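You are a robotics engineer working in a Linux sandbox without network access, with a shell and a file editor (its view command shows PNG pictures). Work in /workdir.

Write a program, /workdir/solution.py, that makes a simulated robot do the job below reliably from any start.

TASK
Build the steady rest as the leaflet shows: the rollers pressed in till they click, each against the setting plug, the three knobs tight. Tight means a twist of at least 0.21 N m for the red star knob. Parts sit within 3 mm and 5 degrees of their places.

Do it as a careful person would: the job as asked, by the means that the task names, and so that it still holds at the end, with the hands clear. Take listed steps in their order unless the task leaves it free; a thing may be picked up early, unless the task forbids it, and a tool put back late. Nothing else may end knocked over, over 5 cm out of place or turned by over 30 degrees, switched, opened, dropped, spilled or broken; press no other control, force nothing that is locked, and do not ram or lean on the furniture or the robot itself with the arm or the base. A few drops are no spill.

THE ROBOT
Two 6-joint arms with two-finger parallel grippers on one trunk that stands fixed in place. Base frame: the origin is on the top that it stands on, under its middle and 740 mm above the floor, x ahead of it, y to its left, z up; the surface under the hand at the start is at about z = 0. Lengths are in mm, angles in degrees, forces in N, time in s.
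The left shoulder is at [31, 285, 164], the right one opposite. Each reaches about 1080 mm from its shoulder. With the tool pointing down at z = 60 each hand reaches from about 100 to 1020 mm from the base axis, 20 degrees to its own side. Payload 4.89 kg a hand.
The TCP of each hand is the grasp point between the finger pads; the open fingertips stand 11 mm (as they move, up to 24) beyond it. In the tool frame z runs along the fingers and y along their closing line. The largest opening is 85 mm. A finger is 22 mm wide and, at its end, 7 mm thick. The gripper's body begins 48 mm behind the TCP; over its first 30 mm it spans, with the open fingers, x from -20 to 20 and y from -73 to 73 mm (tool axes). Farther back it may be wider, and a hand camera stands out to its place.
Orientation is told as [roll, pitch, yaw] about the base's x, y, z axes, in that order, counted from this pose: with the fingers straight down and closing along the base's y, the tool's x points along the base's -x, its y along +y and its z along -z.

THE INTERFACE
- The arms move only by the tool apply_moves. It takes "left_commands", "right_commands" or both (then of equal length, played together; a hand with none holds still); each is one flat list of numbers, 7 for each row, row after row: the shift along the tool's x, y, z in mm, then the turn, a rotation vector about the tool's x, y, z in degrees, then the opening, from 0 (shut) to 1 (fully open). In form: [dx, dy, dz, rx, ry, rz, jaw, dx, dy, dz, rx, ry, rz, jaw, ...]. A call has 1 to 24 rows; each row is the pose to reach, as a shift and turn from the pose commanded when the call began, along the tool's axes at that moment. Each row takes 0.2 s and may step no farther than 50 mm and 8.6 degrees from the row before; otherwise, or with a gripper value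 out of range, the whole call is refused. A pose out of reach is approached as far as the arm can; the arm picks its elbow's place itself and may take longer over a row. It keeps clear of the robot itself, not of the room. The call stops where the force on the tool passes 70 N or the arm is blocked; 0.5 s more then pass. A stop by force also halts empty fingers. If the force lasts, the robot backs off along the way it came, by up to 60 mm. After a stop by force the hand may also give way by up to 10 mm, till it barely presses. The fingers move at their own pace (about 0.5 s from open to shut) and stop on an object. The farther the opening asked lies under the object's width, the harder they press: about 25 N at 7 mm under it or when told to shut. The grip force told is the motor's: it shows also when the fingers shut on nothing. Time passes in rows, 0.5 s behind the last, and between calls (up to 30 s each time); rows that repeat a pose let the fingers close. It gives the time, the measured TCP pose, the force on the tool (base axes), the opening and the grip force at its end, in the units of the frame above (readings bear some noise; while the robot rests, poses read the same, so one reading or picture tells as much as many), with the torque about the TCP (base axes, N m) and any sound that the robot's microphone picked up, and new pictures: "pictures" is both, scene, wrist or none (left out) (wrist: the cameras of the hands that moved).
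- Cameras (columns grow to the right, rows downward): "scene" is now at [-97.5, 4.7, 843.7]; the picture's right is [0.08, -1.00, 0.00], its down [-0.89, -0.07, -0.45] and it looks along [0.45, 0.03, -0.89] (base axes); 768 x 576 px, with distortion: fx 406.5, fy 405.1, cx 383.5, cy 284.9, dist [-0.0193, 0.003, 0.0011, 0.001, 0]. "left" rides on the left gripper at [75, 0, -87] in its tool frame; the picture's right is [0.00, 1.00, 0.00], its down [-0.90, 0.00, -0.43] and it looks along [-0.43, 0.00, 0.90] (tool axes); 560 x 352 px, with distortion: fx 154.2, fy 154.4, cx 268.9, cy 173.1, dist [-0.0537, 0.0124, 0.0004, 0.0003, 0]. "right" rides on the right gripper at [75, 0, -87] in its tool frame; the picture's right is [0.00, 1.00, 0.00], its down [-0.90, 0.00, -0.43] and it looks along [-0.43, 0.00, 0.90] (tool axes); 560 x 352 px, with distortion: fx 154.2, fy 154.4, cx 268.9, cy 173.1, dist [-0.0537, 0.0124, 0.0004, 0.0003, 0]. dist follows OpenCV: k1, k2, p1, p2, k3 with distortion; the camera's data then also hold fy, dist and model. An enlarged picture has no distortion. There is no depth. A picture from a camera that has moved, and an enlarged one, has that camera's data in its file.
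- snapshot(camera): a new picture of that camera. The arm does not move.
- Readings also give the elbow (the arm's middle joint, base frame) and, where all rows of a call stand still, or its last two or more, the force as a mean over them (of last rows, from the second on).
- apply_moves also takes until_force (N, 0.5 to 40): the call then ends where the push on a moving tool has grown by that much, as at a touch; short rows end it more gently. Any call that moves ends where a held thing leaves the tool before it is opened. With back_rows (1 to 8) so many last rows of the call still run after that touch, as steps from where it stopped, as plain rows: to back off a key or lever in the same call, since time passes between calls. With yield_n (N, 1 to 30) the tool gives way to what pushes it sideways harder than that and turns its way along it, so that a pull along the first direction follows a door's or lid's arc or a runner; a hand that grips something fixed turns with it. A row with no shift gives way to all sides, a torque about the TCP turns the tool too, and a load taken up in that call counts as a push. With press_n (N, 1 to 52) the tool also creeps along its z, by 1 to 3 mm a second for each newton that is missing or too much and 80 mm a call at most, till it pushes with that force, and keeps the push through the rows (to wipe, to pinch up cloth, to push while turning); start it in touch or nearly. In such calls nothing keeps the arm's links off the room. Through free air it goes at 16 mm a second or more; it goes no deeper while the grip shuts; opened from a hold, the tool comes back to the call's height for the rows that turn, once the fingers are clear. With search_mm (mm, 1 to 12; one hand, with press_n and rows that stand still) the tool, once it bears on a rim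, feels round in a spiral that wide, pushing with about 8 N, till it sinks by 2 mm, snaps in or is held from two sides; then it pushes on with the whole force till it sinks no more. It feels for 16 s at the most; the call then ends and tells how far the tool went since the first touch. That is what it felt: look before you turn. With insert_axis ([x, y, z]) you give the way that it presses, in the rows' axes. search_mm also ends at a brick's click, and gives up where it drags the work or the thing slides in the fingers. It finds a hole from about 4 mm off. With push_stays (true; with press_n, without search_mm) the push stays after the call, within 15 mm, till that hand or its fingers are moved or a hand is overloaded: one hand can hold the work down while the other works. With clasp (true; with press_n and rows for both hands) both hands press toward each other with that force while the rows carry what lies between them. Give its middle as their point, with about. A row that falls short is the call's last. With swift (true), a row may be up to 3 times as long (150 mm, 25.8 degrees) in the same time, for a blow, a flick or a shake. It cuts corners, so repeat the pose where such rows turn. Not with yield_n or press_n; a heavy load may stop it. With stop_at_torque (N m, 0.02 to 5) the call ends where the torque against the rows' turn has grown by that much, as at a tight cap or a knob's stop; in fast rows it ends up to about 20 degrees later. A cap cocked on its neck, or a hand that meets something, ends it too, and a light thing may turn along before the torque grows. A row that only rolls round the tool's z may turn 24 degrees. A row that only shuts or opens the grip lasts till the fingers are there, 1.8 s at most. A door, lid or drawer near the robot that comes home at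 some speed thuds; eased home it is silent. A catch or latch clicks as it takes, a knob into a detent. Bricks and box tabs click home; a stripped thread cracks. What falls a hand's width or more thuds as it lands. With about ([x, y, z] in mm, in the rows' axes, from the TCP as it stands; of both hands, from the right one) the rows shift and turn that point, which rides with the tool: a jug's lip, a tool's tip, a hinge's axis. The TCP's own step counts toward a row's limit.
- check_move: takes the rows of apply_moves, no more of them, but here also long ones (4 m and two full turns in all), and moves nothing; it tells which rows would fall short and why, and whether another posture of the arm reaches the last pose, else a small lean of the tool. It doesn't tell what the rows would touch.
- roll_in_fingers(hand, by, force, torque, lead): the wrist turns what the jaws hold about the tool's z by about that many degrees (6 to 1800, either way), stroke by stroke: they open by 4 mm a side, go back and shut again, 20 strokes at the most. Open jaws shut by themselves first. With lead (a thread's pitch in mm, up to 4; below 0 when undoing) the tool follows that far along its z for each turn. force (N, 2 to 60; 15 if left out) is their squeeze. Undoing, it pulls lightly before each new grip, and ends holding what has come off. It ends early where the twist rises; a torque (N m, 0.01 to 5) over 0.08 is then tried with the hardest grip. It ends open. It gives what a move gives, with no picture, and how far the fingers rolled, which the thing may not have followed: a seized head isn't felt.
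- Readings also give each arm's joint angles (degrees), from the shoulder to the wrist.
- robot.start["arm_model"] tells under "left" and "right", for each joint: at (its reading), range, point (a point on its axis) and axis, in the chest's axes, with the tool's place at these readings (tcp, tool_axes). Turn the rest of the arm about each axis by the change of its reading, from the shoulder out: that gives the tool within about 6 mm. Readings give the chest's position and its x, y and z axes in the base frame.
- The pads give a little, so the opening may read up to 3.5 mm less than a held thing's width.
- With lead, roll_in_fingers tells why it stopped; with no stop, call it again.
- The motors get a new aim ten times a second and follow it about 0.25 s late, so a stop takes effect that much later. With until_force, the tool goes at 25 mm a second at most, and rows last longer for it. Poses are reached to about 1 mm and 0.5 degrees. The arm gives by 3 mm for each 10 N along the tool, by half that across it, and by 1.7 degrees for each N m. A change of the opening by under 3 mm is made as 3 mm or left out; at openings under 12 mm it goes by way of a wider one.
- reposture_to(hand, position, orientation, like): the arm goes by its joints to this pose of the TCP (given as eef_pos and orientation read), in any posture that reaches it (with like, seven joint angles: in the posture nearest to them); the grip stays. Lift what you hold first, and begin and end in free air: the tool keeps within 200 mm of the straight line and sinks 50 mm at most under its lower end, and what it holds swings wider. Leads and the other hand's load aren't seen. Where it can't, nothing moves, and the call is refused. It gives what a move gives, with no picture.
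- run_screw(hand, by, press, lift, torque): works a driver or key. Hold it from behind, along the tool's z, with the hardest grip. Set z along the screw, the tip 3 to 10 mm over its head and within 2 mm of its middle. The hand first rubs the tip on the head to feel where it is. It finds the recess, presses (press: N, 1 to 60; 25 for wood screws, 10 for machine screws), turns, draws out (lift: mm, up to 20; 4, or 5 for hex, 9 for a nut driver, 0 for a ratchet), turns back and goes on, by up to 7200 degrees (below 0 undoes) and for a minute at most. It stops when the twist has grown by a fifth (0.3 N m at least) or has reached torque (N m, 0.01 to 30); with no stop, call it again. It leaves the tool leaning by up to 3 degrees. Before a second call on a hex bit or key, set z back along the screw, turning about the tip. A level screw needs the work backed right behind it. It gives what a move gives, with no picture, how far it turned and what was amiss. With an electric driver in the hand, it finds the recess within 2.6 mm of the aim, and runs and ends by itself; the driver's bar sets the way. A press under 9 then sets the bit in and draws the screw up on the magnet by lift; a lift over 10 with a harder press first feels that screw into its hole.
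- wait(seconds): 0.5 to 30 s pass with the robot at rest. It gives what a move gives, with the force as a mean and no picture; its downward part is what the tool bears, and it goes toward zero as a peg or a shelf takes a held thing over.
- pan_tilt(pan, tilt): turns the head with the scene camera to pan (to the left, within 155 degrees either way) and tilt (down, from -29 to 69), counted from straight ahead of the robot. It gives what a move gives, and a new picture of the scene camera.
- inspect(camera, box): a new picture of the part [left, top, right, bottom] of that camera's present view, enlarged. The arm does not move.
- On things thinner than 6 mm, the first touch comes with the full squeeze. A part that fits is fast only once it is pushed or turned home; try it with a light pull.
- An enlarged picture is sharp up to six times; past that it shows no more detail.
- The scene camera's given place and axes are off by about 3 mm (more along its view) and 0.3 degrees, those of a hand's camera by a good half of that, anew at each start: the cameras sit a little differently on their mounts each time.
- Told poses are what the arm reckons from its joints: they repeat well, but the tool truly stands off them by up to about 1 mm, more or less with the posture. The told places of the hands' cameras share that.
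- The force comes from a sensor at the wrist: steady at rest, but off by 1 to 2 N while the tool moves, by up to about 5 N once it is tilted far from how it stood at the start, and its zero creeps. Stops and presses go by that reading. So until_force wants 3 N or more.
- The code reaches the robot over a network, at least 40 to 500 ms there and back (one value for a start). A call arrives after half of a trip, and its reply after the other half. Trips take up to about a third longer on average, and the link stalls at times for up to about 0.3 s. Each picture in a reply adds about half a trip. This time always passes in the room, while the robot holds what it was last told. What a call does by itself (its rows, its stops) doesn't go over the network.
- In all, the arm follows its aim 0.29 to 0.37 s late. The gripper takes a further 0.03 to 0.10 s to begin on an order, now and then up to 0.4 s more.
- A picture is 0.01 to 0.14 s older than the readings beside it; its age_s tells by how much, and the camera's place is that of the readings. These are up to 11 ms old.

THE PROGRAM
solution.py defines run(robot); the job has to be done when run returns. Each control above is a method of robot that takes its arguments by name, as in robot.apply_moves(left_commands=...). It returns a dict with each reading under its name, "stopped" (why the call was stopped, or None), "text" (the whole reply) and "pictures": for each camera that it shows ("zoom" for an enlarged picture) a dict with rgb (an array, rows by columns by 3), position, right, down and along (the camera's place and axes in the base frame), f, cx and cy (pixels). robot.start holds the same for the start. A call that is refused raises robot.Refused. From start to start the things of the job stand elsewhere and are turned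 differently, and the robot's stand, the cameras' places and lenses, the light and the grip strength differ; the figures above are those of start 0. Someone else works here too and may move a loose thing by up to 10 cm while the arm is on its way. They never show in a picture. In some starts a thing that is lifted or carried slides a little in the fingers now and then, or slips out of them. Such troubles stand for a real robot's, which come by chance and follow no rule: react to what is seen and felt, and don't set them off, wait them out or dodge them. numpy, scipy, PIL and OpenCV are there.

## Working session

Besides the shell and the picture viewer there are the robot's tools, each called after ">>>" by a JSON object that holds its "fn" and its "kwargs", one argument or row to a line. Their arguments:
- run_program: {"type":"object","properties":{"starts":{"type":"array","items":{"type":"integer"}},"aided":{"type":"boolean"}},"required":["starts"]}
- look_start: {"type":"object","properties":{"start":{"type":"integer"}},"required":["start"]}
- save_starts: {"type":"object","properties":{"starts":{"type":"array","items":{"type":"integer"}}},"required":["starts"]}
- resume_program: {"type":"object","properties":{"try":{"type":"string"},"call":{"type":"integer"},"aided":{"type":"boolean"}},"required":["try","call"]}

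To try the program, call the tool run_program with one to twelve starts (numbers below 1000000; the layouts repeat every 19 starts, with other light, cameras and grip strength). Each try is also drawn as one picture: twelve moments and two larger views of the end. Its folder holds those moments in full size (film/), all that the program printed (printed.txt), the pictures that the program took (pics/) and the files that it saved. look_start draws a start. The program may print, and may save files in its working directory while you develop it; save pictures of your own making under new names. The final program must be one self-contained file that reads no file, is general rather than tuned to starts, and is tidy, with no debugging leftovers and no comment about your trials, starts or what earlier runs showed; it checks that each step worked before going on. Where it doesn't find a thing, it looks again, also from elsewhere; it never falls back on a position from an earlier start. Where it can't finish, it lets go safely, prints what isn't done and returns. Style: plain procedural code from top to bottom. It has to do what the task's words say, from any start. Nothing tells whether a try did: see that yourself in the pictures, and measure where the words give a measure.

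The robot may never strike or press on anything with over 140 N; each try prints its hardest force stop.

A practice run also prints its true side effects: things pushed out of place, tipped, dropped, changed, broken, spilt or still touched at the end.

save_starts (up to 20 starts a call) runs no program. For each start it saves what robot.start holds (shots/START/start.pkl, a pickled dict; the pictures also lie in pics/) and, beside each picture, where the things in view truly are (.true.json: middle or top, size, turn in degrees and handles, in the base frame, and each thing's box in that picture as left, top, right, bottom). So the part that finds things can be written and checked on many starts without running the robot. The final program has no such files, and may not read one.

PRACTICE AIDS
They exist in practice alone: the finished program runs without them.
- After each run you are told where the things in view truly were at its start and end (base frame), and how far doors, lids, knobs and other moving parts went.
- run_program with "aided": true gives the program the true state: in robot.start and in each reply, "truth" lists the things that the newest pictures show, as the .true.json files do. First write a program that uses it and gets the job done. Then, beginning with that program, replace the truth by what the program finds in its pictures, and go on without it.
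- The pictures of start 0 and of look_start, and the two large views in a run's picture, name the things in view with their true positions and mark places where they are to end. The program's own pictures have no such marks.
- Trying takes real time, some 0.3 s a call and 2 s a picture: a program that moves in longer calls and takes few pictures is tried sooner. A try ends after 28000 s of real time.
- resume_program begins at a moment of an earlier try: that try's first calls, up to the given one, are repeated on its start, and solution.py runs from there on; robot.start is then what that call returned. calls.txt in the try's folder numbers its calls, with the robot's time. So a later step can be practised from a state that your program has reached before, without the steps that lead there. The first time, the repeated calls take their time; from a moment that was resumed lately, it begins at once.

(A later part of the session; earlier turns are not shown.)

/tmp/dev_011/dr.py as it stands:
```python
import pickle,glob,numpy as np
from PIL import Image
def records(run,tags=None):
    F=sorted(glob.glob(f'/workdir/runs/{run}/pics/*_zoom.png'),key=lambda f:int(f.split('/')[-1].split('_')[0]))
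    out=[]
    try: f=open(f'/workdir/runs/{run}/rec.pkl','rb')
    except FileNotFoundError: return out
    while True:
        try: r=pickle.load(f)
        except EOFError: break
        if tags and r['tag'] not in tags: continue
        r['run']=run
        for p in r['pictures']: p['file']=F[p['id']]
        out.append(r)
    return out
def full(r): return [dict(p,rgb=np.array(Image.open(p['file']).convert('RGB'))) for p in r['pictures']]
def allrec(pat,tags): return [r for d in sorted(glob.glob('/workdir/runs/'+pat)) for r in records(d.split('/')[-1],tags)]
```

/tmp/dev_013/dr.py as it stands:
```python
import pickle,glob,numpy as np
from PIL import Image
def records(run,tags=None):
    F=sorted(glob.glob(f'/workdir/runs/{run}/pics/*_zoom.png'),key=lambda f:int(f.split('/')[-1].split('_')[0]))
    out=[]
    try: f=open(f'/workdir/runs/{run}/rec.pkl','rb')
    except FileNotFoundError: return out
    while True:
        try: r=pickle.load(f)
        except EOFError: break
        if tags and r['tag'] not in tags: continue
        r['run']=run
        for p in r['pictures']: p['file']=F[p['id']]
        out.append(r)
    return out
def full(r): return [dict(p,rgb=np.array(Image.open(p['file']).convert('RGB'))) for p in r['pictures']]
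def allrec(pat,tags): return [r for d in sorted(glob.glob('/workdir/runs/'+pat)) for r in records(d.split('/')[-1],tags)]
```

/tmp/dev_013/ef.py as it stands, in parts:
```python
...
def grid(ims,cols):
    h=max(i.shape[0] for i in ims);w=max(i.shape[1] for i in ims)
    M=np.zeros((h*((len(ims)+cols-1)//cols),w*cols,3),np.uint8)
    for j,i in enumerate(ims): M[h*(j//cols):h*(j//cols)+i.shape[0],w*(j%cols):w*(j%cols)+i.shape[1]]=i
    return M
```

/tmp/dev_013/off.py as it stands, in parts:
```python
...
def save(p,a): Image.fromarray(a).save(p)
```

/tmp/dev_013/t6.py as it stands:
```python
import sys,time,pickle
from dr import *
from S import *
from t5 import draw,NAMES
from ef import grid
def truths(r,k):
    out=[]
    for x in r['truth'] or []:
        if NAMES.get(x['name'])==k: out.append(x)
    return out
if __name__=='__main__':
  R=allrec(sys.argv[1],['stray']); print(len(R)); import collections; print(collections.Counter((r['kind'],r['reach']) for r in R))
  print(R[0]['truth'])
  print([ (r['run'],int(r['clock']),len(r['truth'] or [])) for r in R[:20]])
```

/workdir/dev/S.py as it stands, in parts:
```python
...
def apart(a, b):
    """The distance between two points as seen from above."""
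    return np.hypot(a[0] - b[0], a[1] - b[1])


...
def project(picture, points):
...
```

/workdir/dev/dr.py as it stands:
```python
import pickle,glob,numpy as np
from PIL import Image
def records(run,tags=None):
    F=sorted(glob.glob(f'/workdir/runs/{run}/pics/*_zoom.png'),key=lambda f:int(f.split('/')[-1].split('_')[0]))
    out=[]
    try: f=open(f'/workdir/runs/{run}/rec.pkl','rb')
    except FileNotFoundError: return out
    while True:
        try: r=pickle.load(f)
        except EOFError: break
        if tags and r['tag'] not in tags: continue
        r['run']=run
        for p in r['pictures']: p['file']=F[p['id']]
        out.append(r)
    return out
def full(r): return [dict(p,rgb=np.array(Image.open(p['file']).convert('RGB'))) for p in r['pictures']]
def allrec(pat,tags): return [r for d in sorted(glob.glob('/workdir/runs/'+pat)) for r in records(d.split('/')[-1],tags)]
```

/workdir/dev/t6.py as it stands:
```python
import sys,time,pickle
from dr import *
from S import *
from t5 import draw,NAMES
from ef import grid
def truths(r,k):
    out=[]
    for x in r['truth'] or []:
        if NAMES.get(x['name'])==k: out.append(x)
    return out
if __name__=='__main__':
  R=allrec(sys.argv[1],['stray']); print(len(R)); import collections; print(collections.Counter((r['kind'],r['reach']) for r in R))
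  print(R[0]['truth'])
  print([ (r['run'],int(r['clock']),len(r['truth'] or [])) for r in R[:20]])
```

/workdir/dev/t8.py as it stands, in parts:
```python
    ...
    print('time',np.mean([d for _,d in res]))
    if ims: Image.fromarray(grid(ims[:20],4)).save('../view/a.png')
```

>>> {"fn": "run_program", "kwargs": {
  "starts": [0,1,2,4,5,7,8,11,13,14,15,16],
  "aided": true
}}

```text
start 0: the program ran to its end; ended at 1798 s after 1091 calls; force stops 0; side effects: none; picture: runs/014_start0/film.png
truly, at the start (base frame, mm): setting plug middle [169.0, -140.0, 26.0], turned -123.0 degrees; slotted arm middle [155.0, -50.0, 7.0], turned -14.0 degrees; slotted arm middle [367.0, 312.0, 7.0], turned 82.0 degrees; slotted arm middle [336.0, 226.0, 7.0], turned -169.0 degrees; bronze roller middle [399.0, -158.0, 12.0], turned -180.0 degrees; red star knob middle [281.0, -125.0, 12.0], turned -56.0 degrees; bronze roller middle [608.0, -177.0, 12.0], turned 46.0 degrees; red star knob middle [324.0, -205.0, 12.0], turned 5.0 degrees; bronze roller middle [417.0, -247.0, 12.0], turned 69.0 degrees; red star knob middle [311.0, -258.0, 12.0], turned -140.0 degrees; leaflet middle [649.0, 110.0, 133.0], turned -87.0 degrees; brass clamp collar middle [380.0, -660.0, 7.0], turned -90.0 degrees
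truly, at the end (base frame, mm): setting plug middle [360.0, 40.0, 44.0], turned -128.0 degrees; slotted arm middle [298.0, 40.0, 39.0], turned -179.0 degrees; slotted arm middle [391.0, -14.0, 39.0], turned -60.0 degrees; slotted arm middle [391.0, 94.0, 39.0], turned 60.0 degrees; bronze roller middle [373.0, 63.0, 47.0], turned -91.0 degrees; red star knob middle [394.0, 250.0, 12.0], turned 18.0 degrees; bronze roller middle [373.0, 18.0, 47.0], turned 134.0 degrees; red star knob middle [324.0, -205.0, 12.0], turned 5.0 degrees; bronze roller middle [334.0, 41.0, 47.0], turned 69.0 degrees; red star knob middle [311.0, -258.0, 12.0], turned -140.0 degrees
Setback: dropped.
Setback: dropped.
Setback: dropped.
Setback: dropped.
Setback: the knob's thread didn't catch.
Setback: the knob's thread didn't catch.
Setback: the knob's thread didn't catch.
Setback: the knob's thread didn't catch.
Setback: the knob's thread didn't catch.
Setback: the knob's thread didn't catch.

start 1: the program ran to its end; ended at 2003 s after 788 calls; force stops 0; side effects: none; picture: runs/014_start1/film.png
truly, at the start (base frame, mm): setting plug middle [272.0, -138.0, 26.0], turned -23.0 degrees; slotted arm middle [175.0, 145.0, 7.0], turned -70.0 degrees; slotted arm middle [363.0, 352.0, 7.0], turned -128.0 degrees; slotted arm middle [362.0, 199.0, 7.0], turned -4.0 degrees; bronze roller middle [498.0, -124.0, 12.0], turned 27.0 degrees; red star knob middle [215.0, -57.0, 12.0], turned -95.0 degrees; bronze roller middle [603.0, -256.0, 12.0], turned 119.0 degrees; red star knob middle [373.0, -189.0, 12.0], turned -90.0 degrees; bronze roller middle [492.0, -391.0, 12.0], turned -162.0 degrees; red star knob middle [248.0, -238.0, 12.0], turned 7.0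 degrees; leaflet middle [652.0, 30.0, 133.0], turned -92.0 degrees
truly, at the end (base frame, mm): setting plug middle [360.0, 40.0, 44.0], turned -25.0 degrees; slotted arm middle [298.0, 40.0, 39.0], turned -179.0 degrees; slotted arm middle [390.0, -13.0, 39.0], turned -59.0 degrees; slotted arm middle [391.0, 94.0, 39.0], turned 59.0 degrees; bronze roller middle [372.0, 63.0, 47.0], turned 105.0 degrees; red star knob middle [400.0, 109.0, 58.0], turned -119.0 degrees; bronze roller middle [334.0, 41.0, 47.0], turned 95.0 degrees; red star knob middle [280.0, 40.0, 58.0], turned -74.0 degrees; bronze roller middle [372.0, 18.0, 47.0], turned -165.0 degrees; red star knob middle [400.0, -29.0, 58.0], turned 31.0 degrees
Setback: dropped.
Setback: dropped.
Setback: dropped.
Setback: dropped.
Setback: dropped.
Setback: the roller slipped out of the fingers.
Setback: dropped.
Setback: dropped.
Setback: the knob slipped out of the fingers.

start 2: the program ran to its end; ended at 2090 s after 962 calls; force stops 0; side effects: none; picture: runs/014_start2/film.png
truly, at the start (base frame, mm): setting plug middle [75.0, -184.0, 26.0], turned -114.0 degrees; slotted arm middle [392.0, 195.0, 7.0], turned -100.0 degrees; slotted arm middle [229.0, -242.0, 7.0], turned -178.0 degrees; slotted arm middle [209.0, 302.0, 7.0], turned -154.0 degrees; bronze roller middle [291.0, -177.0, 12.0], turned 41.0 degrees; red star knob middle [166.0, -190.0, 12.0], turned -32.0 degrees; bronze roller middle [350.0, -275.0, 16.0], turned -90.0 degrees; red star knob middle [123.0, -271.0, 12.0], turned -86.0 degrees; bronze roller middle [311.0, -324.0, 11.0], turned -88.0 degrees; red star knob middle [259.0, -370.0, 12.0], turned 64.0 degrees; leaflet middle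 [536.0, -116.0, 133.0], turned -88.0 degrees; brass clamp collar middle [280.0, -710.0, 7.0], turned -90.0 degrees; centre cone middle [180.0, -710.0, 20.0], turned -90.0 degrees; leaflet middle [549.0, -950.0, 133.0], turned -90.0 degrees
truly, at the end (base frame, mm): setting plug middle [260.0, -10.0, 44.0], turned -157.0 degrees; slotted arm middle [290.0, 43.0, 39.0], turned 59.0 degrees; slotted arm middle [291.0, -64.0, 39.0], turned -61.0 degrees; slotted arm middle [198.0, -10.0, 39.0], turned -179.0 degrees; bronze roller middle [272.0, 12.0, 47.0], turned 96.0 degrees; red star knob middle [300.0, 59.0, 58.0], turned -43.0 degrees; bronze roller middle [234.0, -9.0, 47.0], turned 21.0 degrees; red star knob middle [180.0, -10.0, 58.0], turned -35.0 degrees; bronze roller middle [273.0, -32.0, 47.0], turned -166.0 degrees; red star knob middle [300.0, -79.0, 58.0], turned 157.0 degrees
Setback: dropped.
Setback: the fingers missed the arm.
Setback: the arm slipped out of the fingers.
Setback: dropped.
Setback: dropped.
Setback: dropped.
Setback: dropped.
Setback: dropped.
Setback: dropped.

start 4: the program ran to its end; ended at 2972 s after 1301 calls; force stops 0; side effects: none; picture: runs/014_start4/film.png
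truly, at the start (base frame, mm): setting plug middle [197.0, 23.0, 26.0], turned -4.0 degrees; slotted arm middle [148.0, 256.0, 7.0], turned -98.0 degrees; slotted arm middle [406.0, 391.0, 7.0], turned 18.0 degrees; slotted arm middle [370.0, 307.0, 7.0], turned -172.0 degrees; bronze roller middle [390.0, -51.0, 12.0], turned 179.0 degrees; red star knob middle [202.0, -51.0, 12.0], turned -138.0 degrees; bronze roller middle [357.0, -134.0, 12.0], turned -165.0 degrees; red star knob middle [292.0, -123.0, 12.0], turned -160.0 degrees; bronze roller middle [543.0, -128.0, 12.0], turned 98.0 degrees; red star knob middle [251.0, -197.0, 12.0], turned -28.0 degrees; leaflet middle [632.0, 124.0, 133.0], turned -87.0 degrees
truly, at the end (base frame, mm): setting plug middle [360.0, 140.0, 44.0], turned -124.0 degrees; slotted arm middle [298.0, 140.0, 39.0], turned -180.0 degrees; slotted arm middle [391.0, 86.0, 39.0], turned -60.0 degrees; slotted arm middle [391.0, 194.0, 39.0], turned 60.0 degrees; bronze roller middle [373.0, 162.0, 47.0], turned -91.0 degrees; red star knob middle [400.0, 209.0, 58.0], turned -75.0 degrees; bronze roller middle [334.0, 140.0, 47.0], turned -115.0 degrees; red star knob middle [280.0, 140.0, 58.0], turned -157.0 degrees; bronze roller middle [372.0, 118.0, 47.0], turned -166.0 degrees; red star knob middle [400.0, 71.0, 58.0], turned 37.0 degrees
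Setback: dropped.
Setback: the plug slipped out of the fingers.
Setback: dropped.
Setback: dropped.
Setback: dropped.
Setback: the roller slipped out of the fingers.
Setback: dropped.
Setback: dropped.
Setback: dropped.
Setback: dropped.
Setback: dropped.
Setback: the knob slipped out of the fingers.

start 5: the program ran to its end; ended at 1651 s after 902 calls; force stops 0; side effects: none; picture: runs/014_start5/film.png
truly, at the start (base frame, mm): setting plug middle [135.0, -131.0, 26.0], turned 31.0 degrees; slotted arm middle [85.0, 52.0, 7.0], turned -111.0 degrees; slotted arm middle [252.0, 219.0, 7.0], turned -166.0 degrees; slotted arm middle [373.0, 292.0, 7.0], turned -35.0 degrees; bronze roller middle [413.0, -142.0, 12.0], turned -71.0 degrees; red star knob middle [266.0, -147.0, 12.0], turned 8.0 degrees; bronze roller middle [535.0, -162.0, 12.0], turned 90.0 degrees; red star knob middle [126.0, -227.0, 12.0], turned -177.0 degrees; bronze roller middle [497.0, -292.0, 12.0], turned 111.0 degrees; leaflet middle [552.0, 107.0, 133.0], turned -93.0 degrees
truly, at the end (base frame, mm): slotted arm middle [194.0, 40.0, 39.0], turned 180.0 degrees; slotted arm middle [293.0, -17.0, 39.0], turned -60.0 degrees; bronze roller middle [276.0, 66.0, 47.0], turned -41.0 degrees; red star knob middle [266.0, -147.0, 12.0], turned 8.0 degrees; bronze roller middle [230.0, 40.0, 47.0], turned -112.0 degrees; red star knob middle [126.0, -227.0, 12.0], turned -177.0 degrees; bronze roller middle [497.0, -292.0, 12.0], turned 111.0 degrees; red star knob middle [216.0, -387.0, 12.0], turned 42.0 degrees
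Setback: dropped.
Setback: dropped.
Setback: dropped.
Setback: the fingers came down on something by the arm.
Setback: the fingers came down on something by the arm.
Setback: the fingers came down on something by the arm.
Setback: dropped.
Setback: dropped.
Setback: the hand can't get back.
Setback: the hand can't get back.
Setback: the hand can't get back.
Setback: the hand can't get back.
Setback: the hand can't get back.
Setback: the hand can't get back.
Setback: the hand can't get back.
Setback: the hand can't get back.
Setback: the hand can't get back.
Setback: the hand can't get back.

start 7: the program ran to its end; ended at 2385 s after 1400 calls; force stops 0; side effects: none; picture: runs/014_start7/film.png
truly, at the start (base frame, mm): setting plug middle [248.0, -152.0, 26.0], turned 60.0 degrees; slotted arm middle [376.0, 248.0, 7.0], turned 127.0 degrees; slotted arm middle [64.0, 91.0, 7.0], turned -94.0 degrees; slotted arm middle [272.0, 339.0, 7.0], turned -68.0 degrees; bronze roller middle [296.0, -193.0, 12.0], turned 98.0 degrees; red star knob middle [305.0, -122.0, 12.0], turned 82.0 degrees; bronze roller middle [350.0, -225.0, 16.0], turned -90.0 degrees; red star knob middle [188.0, -255.0, 12.0], turned 10.0 degrees; bronze roller middle [319.0, -283.0, 12.0], turned -170.0 degrees; red star knob middle [352.0, -371.0, 12.0], turned -137.0 degrees; leaflet middle [559.0, 40.0, 133.0], turned -90.0 degrees; leaflet middle [549.0, -900.0, 133.0], turned -90.0 degrees; brass clamp collar middle [280.0, -660.0, 7.0], turned -90.0 degrees; centre cone middle [180.0, -660.0, 20.0], turned -90.0 degrees
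truly, at the end (base frame, mm): setting plug middle [260.0, 40.0, 44.0], turned 117.0 degrees; slotted arm middle [198.0, 40.0, 39.0], turned 179.0 degrees; slotted arm middle [291.0, 94.0, 39.0], turned 60.0 degrees; slotted arm middle [291.0, -13.0, 39.0], turned -60.0 degrees; bronze roller middle [273.0, 63.0, 47.0], turned -140.0 degrees; red star knob middle [295.0, 249.0, 12.0], turned 134.0 degrees; bronze roller middle [234.0, 40.0, 47.0], turned 149.0 degrees; red star knob middle [188.0, -255.0, 12.0], turned 10.0 degrees; bronze roller middle [273.0, 18.0, 47.0], turned -50.0 degrees; red star knob middle [352.0, -371.0, 12.0], turned -137.0 degrees
Setback: dropped.
Setback: dropped.
Setback: dropped.
Setback: dropped.
Setback: dropped.
Setback: dropped.
Setback: dropped.
Setback: dropped.
Setback: the knob's thread didn't catch.
Setback: the knob's thread didn't catch.
Setback: the knob's thread didn't catch.
Setback: the knob's thread didn't catch.
Setback: the knob's thread didn't catch.
Setback: the knob's thread didn't catch.

start 8: the program ran to its end; ended at 3069 s after 1649 calls; force stops 0; side effects: none; picture: runs/014_start8/film.png
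truly, at the start (base frame, mm): setting plug middle [324.0, -215.0, 26.0], turned 68.0 degrees; slotted arm middle [233.0, 280.0, 7.0], turned 125.0 degrees; slotted arm middle [398.0, 253.0, 7.0], turned -94.0 degrees; slotted arm middle [186.0, 98.0, 7.0], turned -52.0 degrees; bronze roller middle [518.0, -176.0, 12.0], turned -86.0 degrees; red star knob middle [284.0, -114.0, 12.0], turned 73.0 degrees; bronze roller middle [450.0, -225.0, 16.0], turned -90.0 degrees; red star knob middle [382.0, -164.0, 12.0], turned 177.0 degrees; bronze roller middle [539.0, -241.0, 12.0], turned 147.0 degrees; red star knob middle [364.0, -320.0, 12.0], turned 89.0 degrees; leaflet middle [648.0, 64.0, 133.0], turned -95.0 degrees; brass clamp collar middle [380.0, -660.0, 7.0], turned -90.0 degrees
truly, at the end (base frame, mm): setting plug middle [360.0, 40.0, 44.0], turned -111.0 degrees; slotted arm middle [391.0, -13.0, 39.0], turned -60.0 degrees; slotted arm middle [298.0, 40.0, 39.0], turned -180.0 degrees; slotted arm middle [391.0, 94.0, 39.0], turned 59.0 degrees; bronze roller middle [372.0, 63.0, 47.0], turned 138.0 degrees; red star knob middle [280.0, 40.0, 58.0], turned 140.0 degrees; bronze roller middle [372.0, 18.0, 47.0], turned 39.0 degrees; red star knob middle [400.0, 109.0, 58.0], turned -175.0 degrees; bronze roller middle [334.0, 40.0, 47.0], turned 147.0 degrees; red star knob middle [400.0, -29.0, 58.0], turned -174.0 degrees
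Setback: dropped.
Setback: dropped.
Setback: dropped.
Setback: the arm doesn't go over its stud.
Setback: dropped.
Setback: no loose roller is to be found.
Setback: dropped.
Setback: dropped.
Setback: dropped.
Setback: dropped.

start 11: the program ran to its end; ended at 4425 s after 2034 calls; force stops 0; side effects: none; picture: runs/014_start11/film.png
truly, at the start (base frame, mm): setting plug middle [211.0, -139.0, 26.0], turned -29.0 degrees; slotted arm middle [115.0, 10.0, 7.0], turned -79.0 degrees; slotted arm middle [212.0, 325.0, 7.0], turned -4.0 degrees; slotted arm middle [145.0, 216.0, 7.0], turned -53.0 degrees; bronze roller middle [294.0, -147.0, 12.0], turned 4.0 degrees; red star knob middle [113.0, -102.0, 12.0], turned 84.0 degrees; bronze roller middle [400.0, -225.0, 16.0], turned -90.0 degrees; red star knob middle [208.0, -208.0, 12.0], turned -130.0 degrees; bronze roller middle [332.0, -370.0, 12.0], turned 3.0 degrees; red star knob middle [139.0, -256.0, 12.0], turned -88.0 degrees; leaflet middle [553.0, 177.0, 133.0], turned -85.0 degrees; brass clamp collar middle [330.0, -660.0, 7.0], turned -90.0 degrees
truly, at the end (base frame, mm): setting plug middle [310.0, 40.0, 44.0], turned -28.0 degrees; slotted arm middle [343.0, 98.0, 39.0], turned 59.0 degrees; slotted arm middle [343.0, -17.0, 39.0], turned -60.0 degrees; slotted arm middle [243.0, 40.0, 39.0], turned 180.0 degrees; bronze roller middle [325.0, 67.0, 47.0], turned -117.0 degrees; red star knob middle [113.0, -102.0, 12.0], turned 84.0 degrees; bronze roller middle [268.0, 10.0, 40.0], turned 136.0 degrees; red star knob middle [208.0, -208.0, 12.0], turned -130.0 degrees; bronze roller middle [279.0, 40.0, 47.0], turned 63.0 degrees; red star knob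 middle [139.0, -256.0, 12.0], turned -88.0 degrees
Setback: dropped.
Setback: dropped.
Setback: dropped.
Setback: dropped.
Setback: the roller can't be got at.
Setback: the roller can't be got at.
Setback: the roller can't be got at.
Setback: the roller can't be got at.
Setback: the roller can't be got at.
Setback: the roller can't be got at.
Setback: the roller can't be got at.

start 13: the program ran to its end; ended at 2138 s after 987 calls; force stops 0; side effects: none; picture: runs/014_start13/film.png
truly, at the start (base frame, mm): setting plug middle [253.0, -279.0, 26.0], turned 25.0 degrees; slotted arm middle [278.0, 177.0, 7.0], turned -102.0 degrees; slotted arm middle [387.0, 172.0, 7.0], turned 158.0 degrees; slotted arm middle [494.0, 236.0, 7.0], turned 14.0 degrees; bronze roller middle [518.0, -183.0, 12.0], turned -135.0 degrees; red star knob middle [191.0, -119.0, 12.0], turned 87.0 degrees; bronze roller middle [408.0, -275.0, 11.0], turned -91.0 degrees; red star knob middle [277.0, -167.0, 12.0], turned -87.0 degrees; bronze roller middle [542.0, -350.0, 12.0], turned 31.0 degrees; red star knob middle [381.0, -330.0, 12.0], turned -29.0 degrees; leaflet middle [659.0, -10.0, 133.0], turned -90.0 degrees; brass clamp collar middle [380.0, -710.0, 7.0], turned -90.0 degrees; centre cone middle [280.0, -710.0, 20.0], turned -90.0 degrees
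truly, at the end (base frame, mm): setting plug middle [360.0, -10.0, 44.0], turned 53.0 degrees; slotted arm middle [298.0, -10.0, 39.0], turned -180.0 degrees; slotted arm middle [391.0, 43.0, 39.0], turned 60.0 degrees; slotted arm middle [391.0, -64.0, 39.0], turned -60.0 degrees; bronze roller middle [373.0, 12.0, 47.0], turned 169.0 degrees; red star knob middle [280.0, -10.0, 58.0], turned -169.0 degrees; bronze roller middle [334.0, -9.0, 47.0], turned -25.0 degrees; red star knob middle [400.0, 59.0, 58.0], turned -53.0 degrees; bronze roller middle [373.0, -32.0, 47.0], turned -140.0 degrees; red star knob middle [400.0, -79.0, 58.0], turned 54.0 degrees
Setback: dropped.
Setback: dropped.
Setback: dropped.
Setback: the fingers missed the roller.
Setback: dropped.
Setback: dropped.
Setback: dropped.
Setback: dropped.

start 14: the program ran to its end; ended at 2090 s after 1066 calls; force stops 0; side effects: none; picture: runs/014_start14/film.png
truly, at the start (base frame, mm): setting plug middle [100.0, -39.0, 26.0], turned 32.0 degrees; slotted arm middle [153.0, 132.0, 7.0], turned 45.0 degrees; slotted arm middle [468.0, 313.0, 7.0], turned 90.0 degrees; slotted arm middle [231.0, 335.0, 7.0], turned -32.0 degrees; bronze roller middle [335.0, -97.0, 12.0], turned -54.0 degrees; red star knob middle [280.0, -67.0, 12.0], turned -29.0 degrees; bronze roller middle [415.0, -180.0, 12.0], turned 123.0 degrees; red star knob middle [256.0, -229.0, 12.0], turned 83.0 degrees; bronze roller middle [424.0, -273.0, 11.0], turned 160.0 degrees; red star knob middle [352.0, -213.0, 12.0], turned -45.0 degrees; leaflet middle [639.0, 174.0, 133.0], turned -88.0 degrees
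truly, at the end (base frame, mm): setting plug middle [360.0, 90.0, 44.0], turned 56.0 degrees; slotted arm middle [391.0, 143.0, 39.0], turned 60.0 degrees; slotted arm middle [298.0, 90.0, 39.0], turned 180.0 degrees; slotted arm middle [391.0, 36.0, 39.0], turned -60.0 degrees; bronze roller middle [373.0, 112.0, 47.0], turned -40.0 degrees; red star knob middle [400.0, 159.0, 58.0], turned -37.0 degrees; bronze roller middle [334.0, 90.0, 47.0], turned -74.0 degrees; red star knob middle [400.0, 21.0, 58.0], turned 146.0 degrees; bronze roller middle [373.0, 68.0, 47.0], turned -6.0 degrees; red star knob middle [280.0, 90.0, 58.0], turned 12.0 degrees
Setback: dropped.
Setback: dropped.
Setback: dropped.
Setback: dropped.
Setback: the arm is caught.
Setback: dropped.
Setback: dropped.
Setback: dropped.
Setback: dropped.
Setback: the knob slipped out of the fingers.

start 15: the program ran to its end; ended at 5547 s after 3129 calls; force stops 0; side effects: none; picture: runs/014_start15/film.png
truly, at the start (base frame, mm): setting plug middle [290.0, 12.0, 26.0], turned -42.0 degrees; slotted arm middle [174.0, 189.0, 7.0], turned -64.0 degrees; slotted arm middle [466.0, 384.0, 7.0], turned -53.0 degrees; bronze roller middle [507.0, -68.0, 12.0], turned 171.0 degrees; red star knob middle [384.0, -16.0, 12.0], turned -69.0 degrees; bronze roller middle [409.0, -81.0, 11.0], turned -90.0 degrees; red star knob middle [188.0, 1.0, 12.0], turned 105.0 degrees; bronze roller middle [441.0, -231.0, 12.0], turned 112.0 degrees; red star knob middle [326.0, -77.0, 12.0], turned -85.0 degrees; leaflet middle [668.0, 150.0, 133.0], turned -90.0 degrees; brass clamp collar middle [380.0, -510.0, 7.0], turned -90.0 degrees; centre cone middle [280.0, -510.0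, 20.0], turned -90.0 degrees
truly, at the end (base frame, mm): setting plug middle [360.0, 190.0, 44.0], turned 20.0 degrees; slotted arm middle [170.0, 352.0, 7.0], turned 62.0 degrees; slotted arm middle [393.0, 248.0, 39.0], turned 59.0 degrees; slotted arm middle [294.0, 190.0, 39.0], turned 180.0 degrees; bronze roller middle [507.0, -68.0, 12.0], turned 171.0 degrees; red star knob middle [384.0, -16.0, 12.0], turned -69.0 degrees; bronze roller middle [409.0, -81.0, 11.0], turned -90.0 degrees; red star knob middle [188.0, 1.0, 12.0], turned 105.0 degrees; bronze roller middle [441.0, -231.0, 12.0], turned 112.0 degrees; red star knob middle [326.0, -77.0, 12.0], turned -85.0 degrees
Setback: dropped.
Setback: dropped.
Setback: dropped.
Setback: the arm can't be got at.
Setback: the arm can't be got at.
Setback: the arm can't be got at.
Setback: the arm can't be got at.
Setback: the arm can't be got at.
Setback: the arm can't be got at.
Setback: the arm can't be got at.

start 16: the program ran to its end; ended at 2725 s after 1515 calls; force stops 0; side effects: none; picture: runs/014_start16/film.png
truly, at the start (base frame, mm): setting plug middle [67.0, -113.0, 26.0], turned -69.0 degrees; slotted arm middle [135.0, 153.0, 7.0], turned -123.0 degrees; slotted arm middle [31.0, 223.0, 7.0], turned 18.0 degrees; slotted arm middle [248.0, 211.0, 7.0], turned -50.0 degrees; bronze roller middle [400.0, -152.0, 12.0], turned 174.0 degrees; red star knob middle [164.0, -220.0, 12.0], turned 1.0 degrees; bronze roller middle [288.0, -196.0, 12.0], turned 0.0 degrees; red star knob middle [221.0, -292.0, 12.0], turned -104.0 degrees; bronze roller middle [309.0, -301.0, 12.0], turned 47.0 degrees; red star knob middle [81.0, -281.0, 12.0], turned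 -121.0 degrees; leaflet middle [559.0, -10.0, 133.0], turned -90.0 degrees; brass clamp collar middle [280.0, -710.0, 7.0], turned -90.0 degrees
truly, at the end (base frame, mm): setting plug middle [260.0, -10.0, 44.0], turned -97.0 degrees; slotted arm middle [198.0, -10.0, 39.0], turned 180.0 degrees; slotted arm middle [291.0, -63.0, 39.0], turned -60.0 degrees; slotted arm middle [291.0, 44.0, 39.0], turned 59.0 degrees; bronze roller middle [234.0, -10.0, 47.0], turned 160.0 degrees; red star knob middle [300.0, 59.0, 58.0], turned 107.0 degrees; bronze roller middle [272.0, 13.0, 47.0], turned 28.0 degrees; red star knob middle [180.0, -10.0, 58.0], turned -102.0 degrees; bronze roller middle [273.0, -32.0, 47.0], turned 91.0 degrees; red star knob middle [445.0, -299.0, 12.0], turned 59.0 degrees
Setback: dropped.
Setback: there is no way to the arm.
Setback: there is no way to the arm.
Setback: dropped.
Setback: the fingers missed the arm.
Setback: dropped.
Setback: dropped.
Setback: dropped.
Setback: dropped.
Setback: dropped.
Setback: the knob's thread didn't catch.
Setback: the knob's thread didn't catch.
Setback: the knob's thread didn't catch.
Setback: the knob's thread didn't catch.
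Setback: the knob's thread didn't catch.
Setback: the knob's thread didn't catch.
```

```bash
cd /workdir/runs; for s in 0 7 16; do echo "== $s"; grep -v "no route\|survey" 014_start$s/log.txt | grep -B22 -m1 "didn't catch" | cut -c1-150; done; echo == 5;  grep -v "survey" 014_start5/log.txt | grep -B6 -A4 -m1 "get back" | cut -c1-330
```

```text
== 0
715   take knob [281.3, -125.11, 34.0, 45.0, 0.0] [-0.1, -0.19, 0.6] 29.6 [0.3, -0.5, 0.8]
723 DROP False [373.67, 48.68, 120.0, 149.95, -0.23]
723 SETBACK dropped
739 changes [[455.0, 103.0], [421.0, 33.0], [335.0, 62.0], [429.0, -248.0], [349.0, 21.0], [376.0, 95.0]]
739 STEP set_knob 60
761   seat knob[394.2, 107.1, 58.0]y76.7t0.0s0.23u0.19 [-4.73, 4.49, 0.0] | dz -0.64 tilt 0.84 u 0.2
771   stray 40 knob[437.7, 97.9, 36.4]y66.3t1.5s0.81u0.00
786   stray 15 knob[437.7, 98.2, 36.5]y-150.1t0.5s0.91u0.00
798   take knob [437.77, 98.22, 56.54, 180.0, 0.0] [0.03, 0.08, 0.46] 29.6 [0.0, -0.7, 1.1]
809   set down [445.0, 225.0, 32.54, 168.9, 0.0] [444.9, 225.5, 25.2] [0.2, -0.4, 1.2]
817   ident knob[445.5, 225.5, 12.0]y-16.7t0.0s0.79u0.29 
827   stray 40 knob[444.8, 225.4, 5.1]y-161.4t1.0s0.86u0.00
843   stray 15 knob[444.8, 225.1, 4.2]y-17.6t0.2s0.87u0.00
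852   gaps [-0.24, -0.34, -0.22] plug [-0.24, 0.11, 12.0] [0.97, 0.87, 0.91, 0.96]
858   ident knob[445.3, 224.1, 12.0]y-17.7t0.0s0.70u0.29 
869   stray 40 knob[444.6, 225.2, 5.1]y54.1t1.2s0.88u0.00
885   stray 15 knob[444.7, 225.2, 4.0]y-161.5t0.3s0.90u0.00
900   take knob [444.71, 225.16, 26.01, 60.0, 0.0] [0.09, 0.14, -0.31] 29.9 [0.3, 0.1, 0.8]
906   held knob [-0.22, 0.2, -0.0] -0.0 0.36 | [0.16, 0.07, -1.18] -1.13 0.44
915   insert knob [0.18, 0.19, 10.7] [-0.02, 0.39, 0.3] [0.5, -0.1, 1.2]
925   stroke [1.0, -0.6, 0.2] [-0.5, -0.7, 5.6]
928   pull False [0.2, -0.8, 2.7] [0.2, -0.3, -0.4]
928 SETBACK the knob's thread didn't catch
== 7
1256   take knob [307.5, -178.15, 34.0, -0.0, 0.0] [-0.2, -0.15, 0.2] 29.9 [-0.6, 0.3, 1.4]
1267 DROP False [308.66, 79.34, 109.18, 173.07, 0.18]
1267 SETBACK dropped
1284 changes [[350.0, 32.0], [254.0, 10.0], [345.0, -227.0], [260.0, 75.0], [313.0, 38.0], [321.0, -283.0], [147.0, 42.0], [178.0, 26.0]]
1284 STEP set_knob 60
1308   seat knob[300.1, 107.8, 58.0]y48.4t0.0s0.19u0.18 [-1.66, -0.88, 0.0] | dz 0.83 tilt 1.16 u 0.19
1320   stray 40 knob[343.6, 33.8, 36.5]y105.3t1.9s0.77u0.00
1336   stray 15 knob[343.6, 33.5, 36.5]y177.2t0.3s0.80u0.00
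1351   take knob [333.05, 33.51, 65.46, -0.0, 0.0] [-0.45, 0.09, 0.44] 29.2 [-0.8, -0.6, 1.4]
1364   set down [309.05, 250.37, 41.52, -1.95, 0.0] [308.3, 250.5, 34.0] [-0.5, 0.3, 1.7]
1372   ident knob[318.2, 250.0, 12.0]y27.7t0.0s0.69u0.22 
1383   stray 40 knob[319.1, 250.0, 4.8]y176.1t1.1s0.81u0.00
1400   stray 15 knob[319.2, 250.0, 4.5]y31.4t0.4s0.81u0.00
1409   gaps [-0.28, -0.28, -0.23] plug [0.11, 0.17, 12.0] [0.96, 0.89, 0.9, 0.77]
1415   ident knob[318.7, 250.7, 12.0]y30.2t0.0s0.69u0.20 
1427   stray 40 knob[319.1, 249.8, 12.3]y31.7t178.5s0.81u0.00
1443   stray 15 knob[319.0, 249.9, 4.2]y-112.1t1.1s0.79u0.00
1458   take knob [319.04, 249.89, 26.24, 0.0, 0.0] [-0.14, 0.21, 0.16] 29.2 [-0.6, -0.5, 1.0]
1467   held knob [1.18, 0.58, 0.0] 0.0 0.43 | [1.07, 0.58, 0.11] -1.17 0.51
1476   insert knob [0.52, -0.71, 10.25] [0.62, -0.31, -0.55] [-0.6, -0.7, 1.3]
1487   stroke [1.1, -1.4, -0.2] [-0.1, -0.8, 5.2]
1489   pull False [1.0, -1.6, 2.7] [-0.9, -0.9, 0.6]
1489 SETBACK the knob's thread didn't catch
== 16
1598   gaps [-0.11, -0.13, -0.27] plug [0.1, 0.19, 12.0] [0.9, 0.77, 0.88, 0.8]
1605   ident knob[80.5, -280.5, 12.0]y-31.3t0.0s0.73u0.65 
1614   stray 40 knob[80.1, -280.1, 11.5]y-31.8t1.3s0.99u0.00
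1629   stray 15 knob[80.1, -280.4, 11.9]y-103.6t1.0s1.01u0.00
1644   take knob [80.08, -280.37, 33.93, -120.0, 0.0] [0.12, -0.23, 0.37] 30.0 [0.2, -0.3, 0.7]
1651 DROP False [207.7, -189.28, 80.18, -15.2, 0.2]
1651 SETBACK dropped
1666 changes [[317.0, -16.0], [228.0, 11.0], [243.0, -28.0], [328.0, -300.0], [87.0, -422.0], [345.0, 69.0], [274.0, 44.0]]
1666 STEP set_knob 300
1688   seat knob[304.8, -84.1, 66.0]y-41.8t0.0s0.19u0.19 [7.53, 1.4, 8.0] | dz 8.53 tilt 0.28 u 0.2
1717   ident knob[171.2, -236.4, 12.0]y7.5t0.0s0.72u0.31 
1726   stray 40 knob[172.2, -236.7, 12.6]y-141.2t177.7s0.82u0.00
1743   stray 15 knob[172.7, -236.5, 4.4]y147.1t0.3s0.87u0.00
1751   gaps [-0.2, -0.17, -0.32] plug [0.02, -0.12, 12.0] [0.92, 0.87, 0.88, 0.9]
1757   ident knob[172.5, -236.5, 12.0]y1.9t0.0s0.74u0.30 
1772   stray 40 knob[172.4, -236.5, 5.0]y-141.4t0.2s0.83u0.00
1787   stray 15 knob[172.4, -236.6, 4.5]y-69.0t1.1s0.84u0.00
1801   take knob [172.36, -236.56, 26.52, -120.0, 0.0] [-0.16, -0.24, 0.48] 29.6 [0.5, 0.0, 0.6]
1810   held knob [0.11, 0.7, -0.0] 0.0 0.43 | [0.64, 0.83, -0.98] -1.41 0.53
1816   insert knob [-0.18, -0.07, 10.23] [0.22, -0.37, 0.53] [0.3, -0.5, 0.6]
1826   stroke [-2.9, -1.0, -0.5] [0.5, 0.3, 4.8]
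1828   pull False [-2.7, -0.4, 2.4] [0.4, -0.4, -0.9]
1828 SETBACK the knob's thread didn't catch
== 5
right_joint angles: [-158.1, -10.9, 0.0, 92.0, 81.4, 90.0, 0.0]
right_elbow: [137.1, -397.0, 581.0]
left joints allow a turn about the tool's z of: [40.0, -300.0]
chest position: [0.1, -0.1, 163.9]
chest axes: [[1.0, 0.0, 0.0], [0.0, 1.0, 0.0], [0.0, 0.0, 1.0]]
head pan, tilt: [-0.1, 62.0]
1612 SETBACK the hand can't get back
1615   ! reach orce: 0.1
right_joint angles: [-158.1, -10.9, 0.0, 92.0, 81.4, 90.0, 0.0]
right_elbow: [137.1, -397.0, 581.0]
left joints allow a turn about the tool's z of: [40.0, -300.0]
```

```bash
cd /workdir/dev; cat > t7.py <<'E'
from t6 import *
R=[r for r in allrec('014_*',['stray']) if r['kind']=='knob' and r['reach']==15]
ims=[];seen=set()
for r in R:
    T=[t for t in truths(r,'knob') if apart(t['centre'],r['centre'])<15]
    if not T: continue
    key=(r['run'],T[0]['tilt'])
    if key in seen: continue
    seen.add(key)
    for p in full(r)[:2]:
        u=project(p,np.array(T[0]['centre']))[0]; s=int(28*p['f']/np.linalg.norm(T[0]['centre']-np.array(p['position'])))
        im=cv2.resize(cv2.getRectSubPix(p['rgb'],(2*s,2*s),tuple(map(float,u))),(140,140),interpolation=cv2.INTER_AREA)
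        cv2.putText(im,r['run'][9:]+' t'+str(T[0]['tilt']),(2,12),0,0.4,(255,255,0),1); ims.append(im)
print(len(ims)); Image.fromarray(grid(ims[:40],10)).save('../view/a.png')
E
python t7.py; cd ../runs; grep -v "survey\|^[a-z]" 014_start5/log.txt | grep -B9 -A1 -m1 "get back" | cut -c1-250; grep -m1 -B12 "get back" 014_start5/log.txt | head -3 | cut -c1-200
```

```text
22
1586   press 6.0 [0.2, -0.4, -0.4] [-2.6, 3.1, 17.5] 
1586   ! snap None [229.2, 39.7, 75.2]
1587   press 7.5 [-0.2, 0.1, -1.2] [-3.0, 4.0, 18.0] snap
1598   seat roller[229.4, 39.8, 47.0]y179.7t0.0s0.83u0.64 [-0.13, 0.18, 0.0] | dz 0.58 tilt 0.35 u 0.66
1598 DONE roller 2
1598 STEP set_roller 300
1608   ident roller[496.4, -291.7, 12.0]y-0.0t0.0s0.70u0.70 
1608   no route [532.31, -328.13, 106.8, -180.0, 0.0] [490.1, 419.9, 400.0, 18.15, 0.0] 12 left hand would fall short: row 1, 2 (row 1: joint 3 at its end (1 is at the shoulder); short by 129.0 mm and 0.0 degrees; another posture of the arm reaches t
1612   ! reach orce: 0.0
1612 SETBACK the hand can't get back
1615   ! reach orce: 0.1
1598   seat roller[229.4, 39.8, 47.0]y179.7t0.0s0.83u0.64 [-0.13, 0.18, 0.0] | dz 0.58 tilt 0.35 u 0.66
1598 DONE roller 2
1598 STEP set_roller 300
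```

View /workdir/view/a.png

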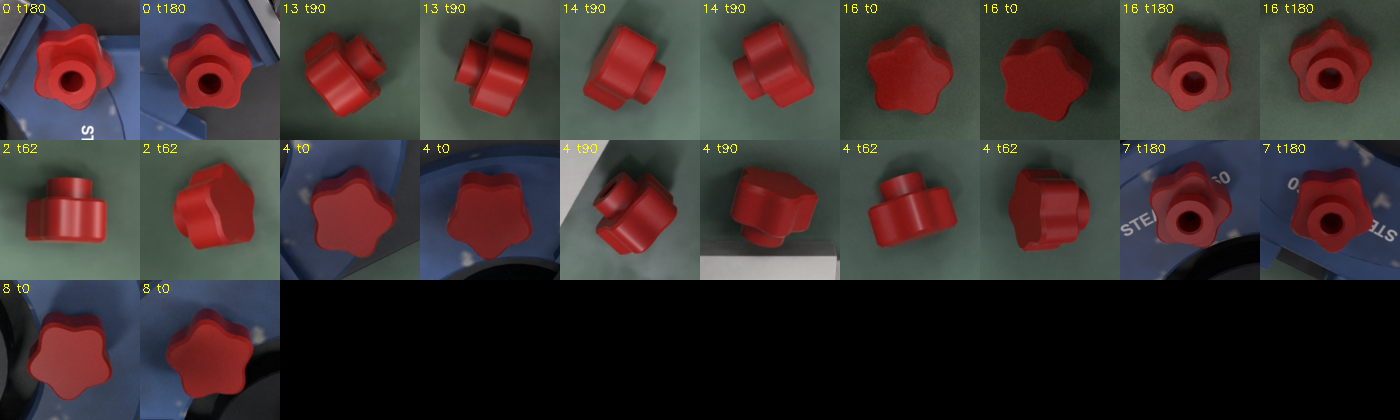

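```bash
cd /workdir/runs; f(){ grep -v "survey\|^[a-z]" 014_start$1/log.txt | awk '/no route/{n++; if(n>2) next} !/no route/{n=0} {print}' | grep -B$3 -A$4 -m1 "$2" | cut -c1-${5:-260}; }; echo == 15; f 15 "no grasp" 10 1; echo == 16; f 16 "no way" 6 0; echo == 11; f 11 "no grasp" 3 0; echo == 8; f 8 "go over" 9 0 150;  f 8 "no loose" 75 14 110 | grep -v "no route" | awk '!/stray 110/ || NR<22 || NR>70' | head -40
```

```text
== 15
545   ident arm[419.2, 399.7, 7.0]y108.7t0.0s0.80u0.86 0.46000000834465027
556   take arm [425.01, 382.61, 25.0, -71.26, 0.0] [0.29, 0.09, 0.2] 22.0 [0.3, 0.0, 0.5]
562   held arm [0.57, -0.21, -0.0] -0.0 0.85 | [-0.0, -0.21, 0.64] -0.07 0.89
575   insert arm [-0.14, 0.33, 24.6] [0.16, -0.47, -0.0] [-0.3, -0.1, -1.2]
584   seat arm[294.1, 190.0, 39.0]y179.8t0.0s0.92u0.86 [-0.33, 0.43, 0.0] | dz -0.94 tilt 0.47 u 0.87
584 DONE arm 2
584 STEP set_arm 300
616   ident arm[171.2, 352.6, 7.0]y61.8t0.0s0.57u0.85 0.41999998688697815
655   no route [490.33, -420.15, 399.92, -18.15, 0.0] [185.29, 378.94, 23.7, 61.78, 55.0] 12 right hand would fall short: row 10, 11, 12, 13 (row 10: joint 3 at its end (1 is at the shoulder); short by 58.0 mm and 5.0 degrees; no clear posture reaches t
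655   no route [490.33, -420.15, 399.92, -18.15, 0.0] [176.96, 363.43, 23.7, 61.78, 55.0] 12 right hand would fall short: row 10, 11, 12, 13 (row 10: joint 3 at its end (1 is at the shoulder); short by 30.0 mm and 3.0 degrees; no clear posture reaches t
672   no grasp arm[171.2, 352.6, 7.0]y61.8t0.0s0.57u0.85
702   ident arm[171.0, 352.5, 7.0]y61.8t0.0s0.57u0.84 0.4099999964237213
== 16
230   stray 15 arm[164.8, 220.5, 7.2]y-123.7t173.8s0.84u0.00
243   take arm [171.6, 230.71, 23.7, 56.31, 55.0] [0.4, -0.11, 0.3] 21.8 [1.8, 1.8, 2.8]
252   set down [188.29, 209.62, 56.48, 66.44, -35.0] [188.6, 209.8, 56.8] [0.7, -1.6, 0.7]
269   stray 40 arm[195.3, 227.0, 43.7]y133.6t89.8s0.59u0.00
283   stray 15 arm[198.0, 225.7, 43.7]y-24.8t90.1s0.48u0.00
283   no route [195.37, 227.16, 142.78, 180.0, 0.0] [205.75, 243.72, 117.95, 66.66, 55.0] 3 right hand would fall short: row 3, 4 (row 3: joint 3 at its end (1 is at the shoulder); short by 3.0 mm and 7.0 degrees; no clear posture reaches the last pose
283 SETBACK there is no way to the arm
== 11
756   stray 40 roller[268.1, 10.9, 40.3]y49.1t146.7s0.72u0.00
772   stray 15 roller[268.0, 11.0, 39.6]y-79.7t145.4s0.83u0.00
820 calib left 0.77 [-1.23, 0.21] [-1.33, 0.72, 0.04, 0.06, 0.04, -0.0] [-0.16, -0.06, 0.09, -0.02, 0.09, 0.08]
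820   no grasp roller[267.0, 10.4, 39.6]y-79.7t145.4s0.83u0.00
== 8
690   no route [352.3, 265.51, 69.49, -153.78, 54.94] [375.12, 283.19, 41.61, -122.01, -34.96] 2 left hand would fall short: row 2, 3 (row 2: the arm 
690   no route [352.3, 265.51, 69.49, -153.78, 54.94] [375.12, 283.19, 41.61, -122.01, -34.96] 2 left hand would fall short: row 2, 3 (row 2: the arm 
699   set down [370.34, 284.65, 26.61, -92.01, -34.96] [370.4, 285.2, 27.5] [0.6, 1.3, -0.8]
708   ident arm[369.9, 274.5, 7.0]y-91.8t0.0s0.82u0.89 0.8399999737739563
718   take arm [370.46, 292.51, 25.0, 88.2, 0.0] [0.44, 0.09, 0.1] 22.0 [0.2, -0.1, 0.3]
723   held arm [-0.62, -0.0, -0.0] 0.0 0.57 | [-1.73, 0.16, 1.83] -0.43 0.78
734   insert arm [0.67, 0.85, 24.69] [0.37, 0.45, 4.39] [-0.1, -0.5, -1.5]
734   ! None stopped in row 3 (left hand): it sank and bears again, or is held from two sides; the commanded pose is now the measured one [383.7, -2.8
740   feel [-0.83, 0.05, 4.09] [0.5, -0.3, -0.5]
740 SETBACK the arm doesn't go over its stud
1076   set down [389.34, 225.8, 37.35, -8.06, 0.0] [389.5, 225.8, 37.8] [0.6, 0.4, 1.0]
1087   stray 40 roller[406.6, 228.7, 9.6]y33.9t61.5s0.79u0.00
1102   stray 15 roller[406.6, 228.8, 9.8]y89.5t62.1s0.75u0.00
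1120   take roller [392.88, 233.45, 26.4, 161.32, 37.96] [0.02, 0.15, -0.3] 21.7 [3.2, 0.0, 0.7]
1128   set down [402.44, 249.11, 32.57, 173.14, -24.16] [402.2, 248.9, 33.8] [-1.2, 1.1, 0.4]
1137   ident roller[393.7, 250.3, 12.0]y-0.1t0.0s0.86u0.69 
1145   take roller [393.71, 250.27, 40.0, 60.0, 0.0] [0.29, 0.13, 0.6] 21.7 [0.4, 1.0, 0.3]
1154   held roller [-0.28, 0.02, -0.0] -0.0 0.79 | [0.0, 0.01, -0.42] 0.03 0.81
1154   arm arm[392.1, 95.6, 39.0]y59.8t0.0s0.60u0.69 [-0.07, -0.58, 0.0]
1163   insert roller [-0.13, 0.13, 13.7] [-0.13, -0.17, 1.0] [0.3, 0.4, 0.9]
1164   press 3.0 [0.1, 0.1, -0.2] [-0.8, -0.9, 7.6] 
1166   press 4.5 [0.1, 0.1, -0.2] [-1.7, -1.8, 10.0] 
1167   press 6.0 [0.1, 0.1, -0.3] [-2.7, -2.9, 14.7] 
1168   press 7.5 [0.2, 0.2, -0.4] [-3.1, -3.2, 17.5] 
1168   ! snap None [373.9, 64.6, 75.5]
1169   press 9.0 [0.0, 0.1, -1.1] [-4.2, -4.0, 20.1] snap
1178   seat roller[374.2, 65.5, 47.0]y59.7t0.0s0.69u0.59 [0.76, 0.28, 0.0] | dz 0.29 tilt 0.28 u 0.6
1178 DONE roller 1
1178 STEP set_roller 180
1186   ident roller[449.7, -224.3, 16.0]y0.0t0.0s0.76u0.65 
1198   stray 40 roller[443.1, -228.5, 15.7]y-175.6t67.7s0.17u0.00
1247   stray 40 roller[392.5, -29.4, 43.9]y122.7t100.6s0.22u0.00
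1262   stray 40 roller[320.9, 64.4, 37.3]y-126.2t91.1s0.28u0.00
1304   ident roller[539.3, -241.1, 12.0]y-0.0t0.0s0.87u0.70 
1312   take roller [539.34, -241.12, 40.0, 0.0, 0.0] [0.36, 0.02, -0.2] 21.7 [0.6, 0.6, 0.4]
1318   held roller [0.22, 0.94, 0.0] 0.0 0.81 | [0.17, 0.94, 0.1] 0.1 0.81
1318   arm arm[293.7, 40.5, 39.0]y180.0t0.0s0.61u0.67 [-0.23, 0.28, 0.0]
1328   insert roller [-0.62, -0.31, 13.8] [-0.32, 0.09, 1.2] [0.2, 0.7, 1.1]
1329   press 3.0 [0.1, 0.1, -0.1] [-0.9, -0.6, 7.5] 
1330   press 4.5 [0.2, 0.2, -0.2] [-1.2, -1.7, 10.2] 
1331   press 6.0 [0.1, 0.2, -0.3] [-0.2, -2.8, 15.0] 
1331   ! snap None [329.8, 40.0, 74.9]
1332   press 7.5 [0.0, 0.4, -1.1] [-0.2, -2.6, 15.3] snap
1342   seat roller[328.9, 40.6, 47.0]y180.0t0.0s0.83u0.64 [0.69, -0.19, 0.0] | dz 0.66 tilt 0.5 u 0.63
1342 DONE roller 2
1342 STEP set_roller 300
1354 changes [[336.0, 76.0], [353.0, 12.0]]
1378   ident roller[450.1, -224.6, 16.0]y0.0t0.0s0.79u0.64 
1390   stray 40 roller[443.0, -229.7, 15.8]y-73.1t67.6s0.17u0.00
1420   stray 40 roller[320.7, 65.8, 38.4]y-107.2t96.4s0.28u0.00
```

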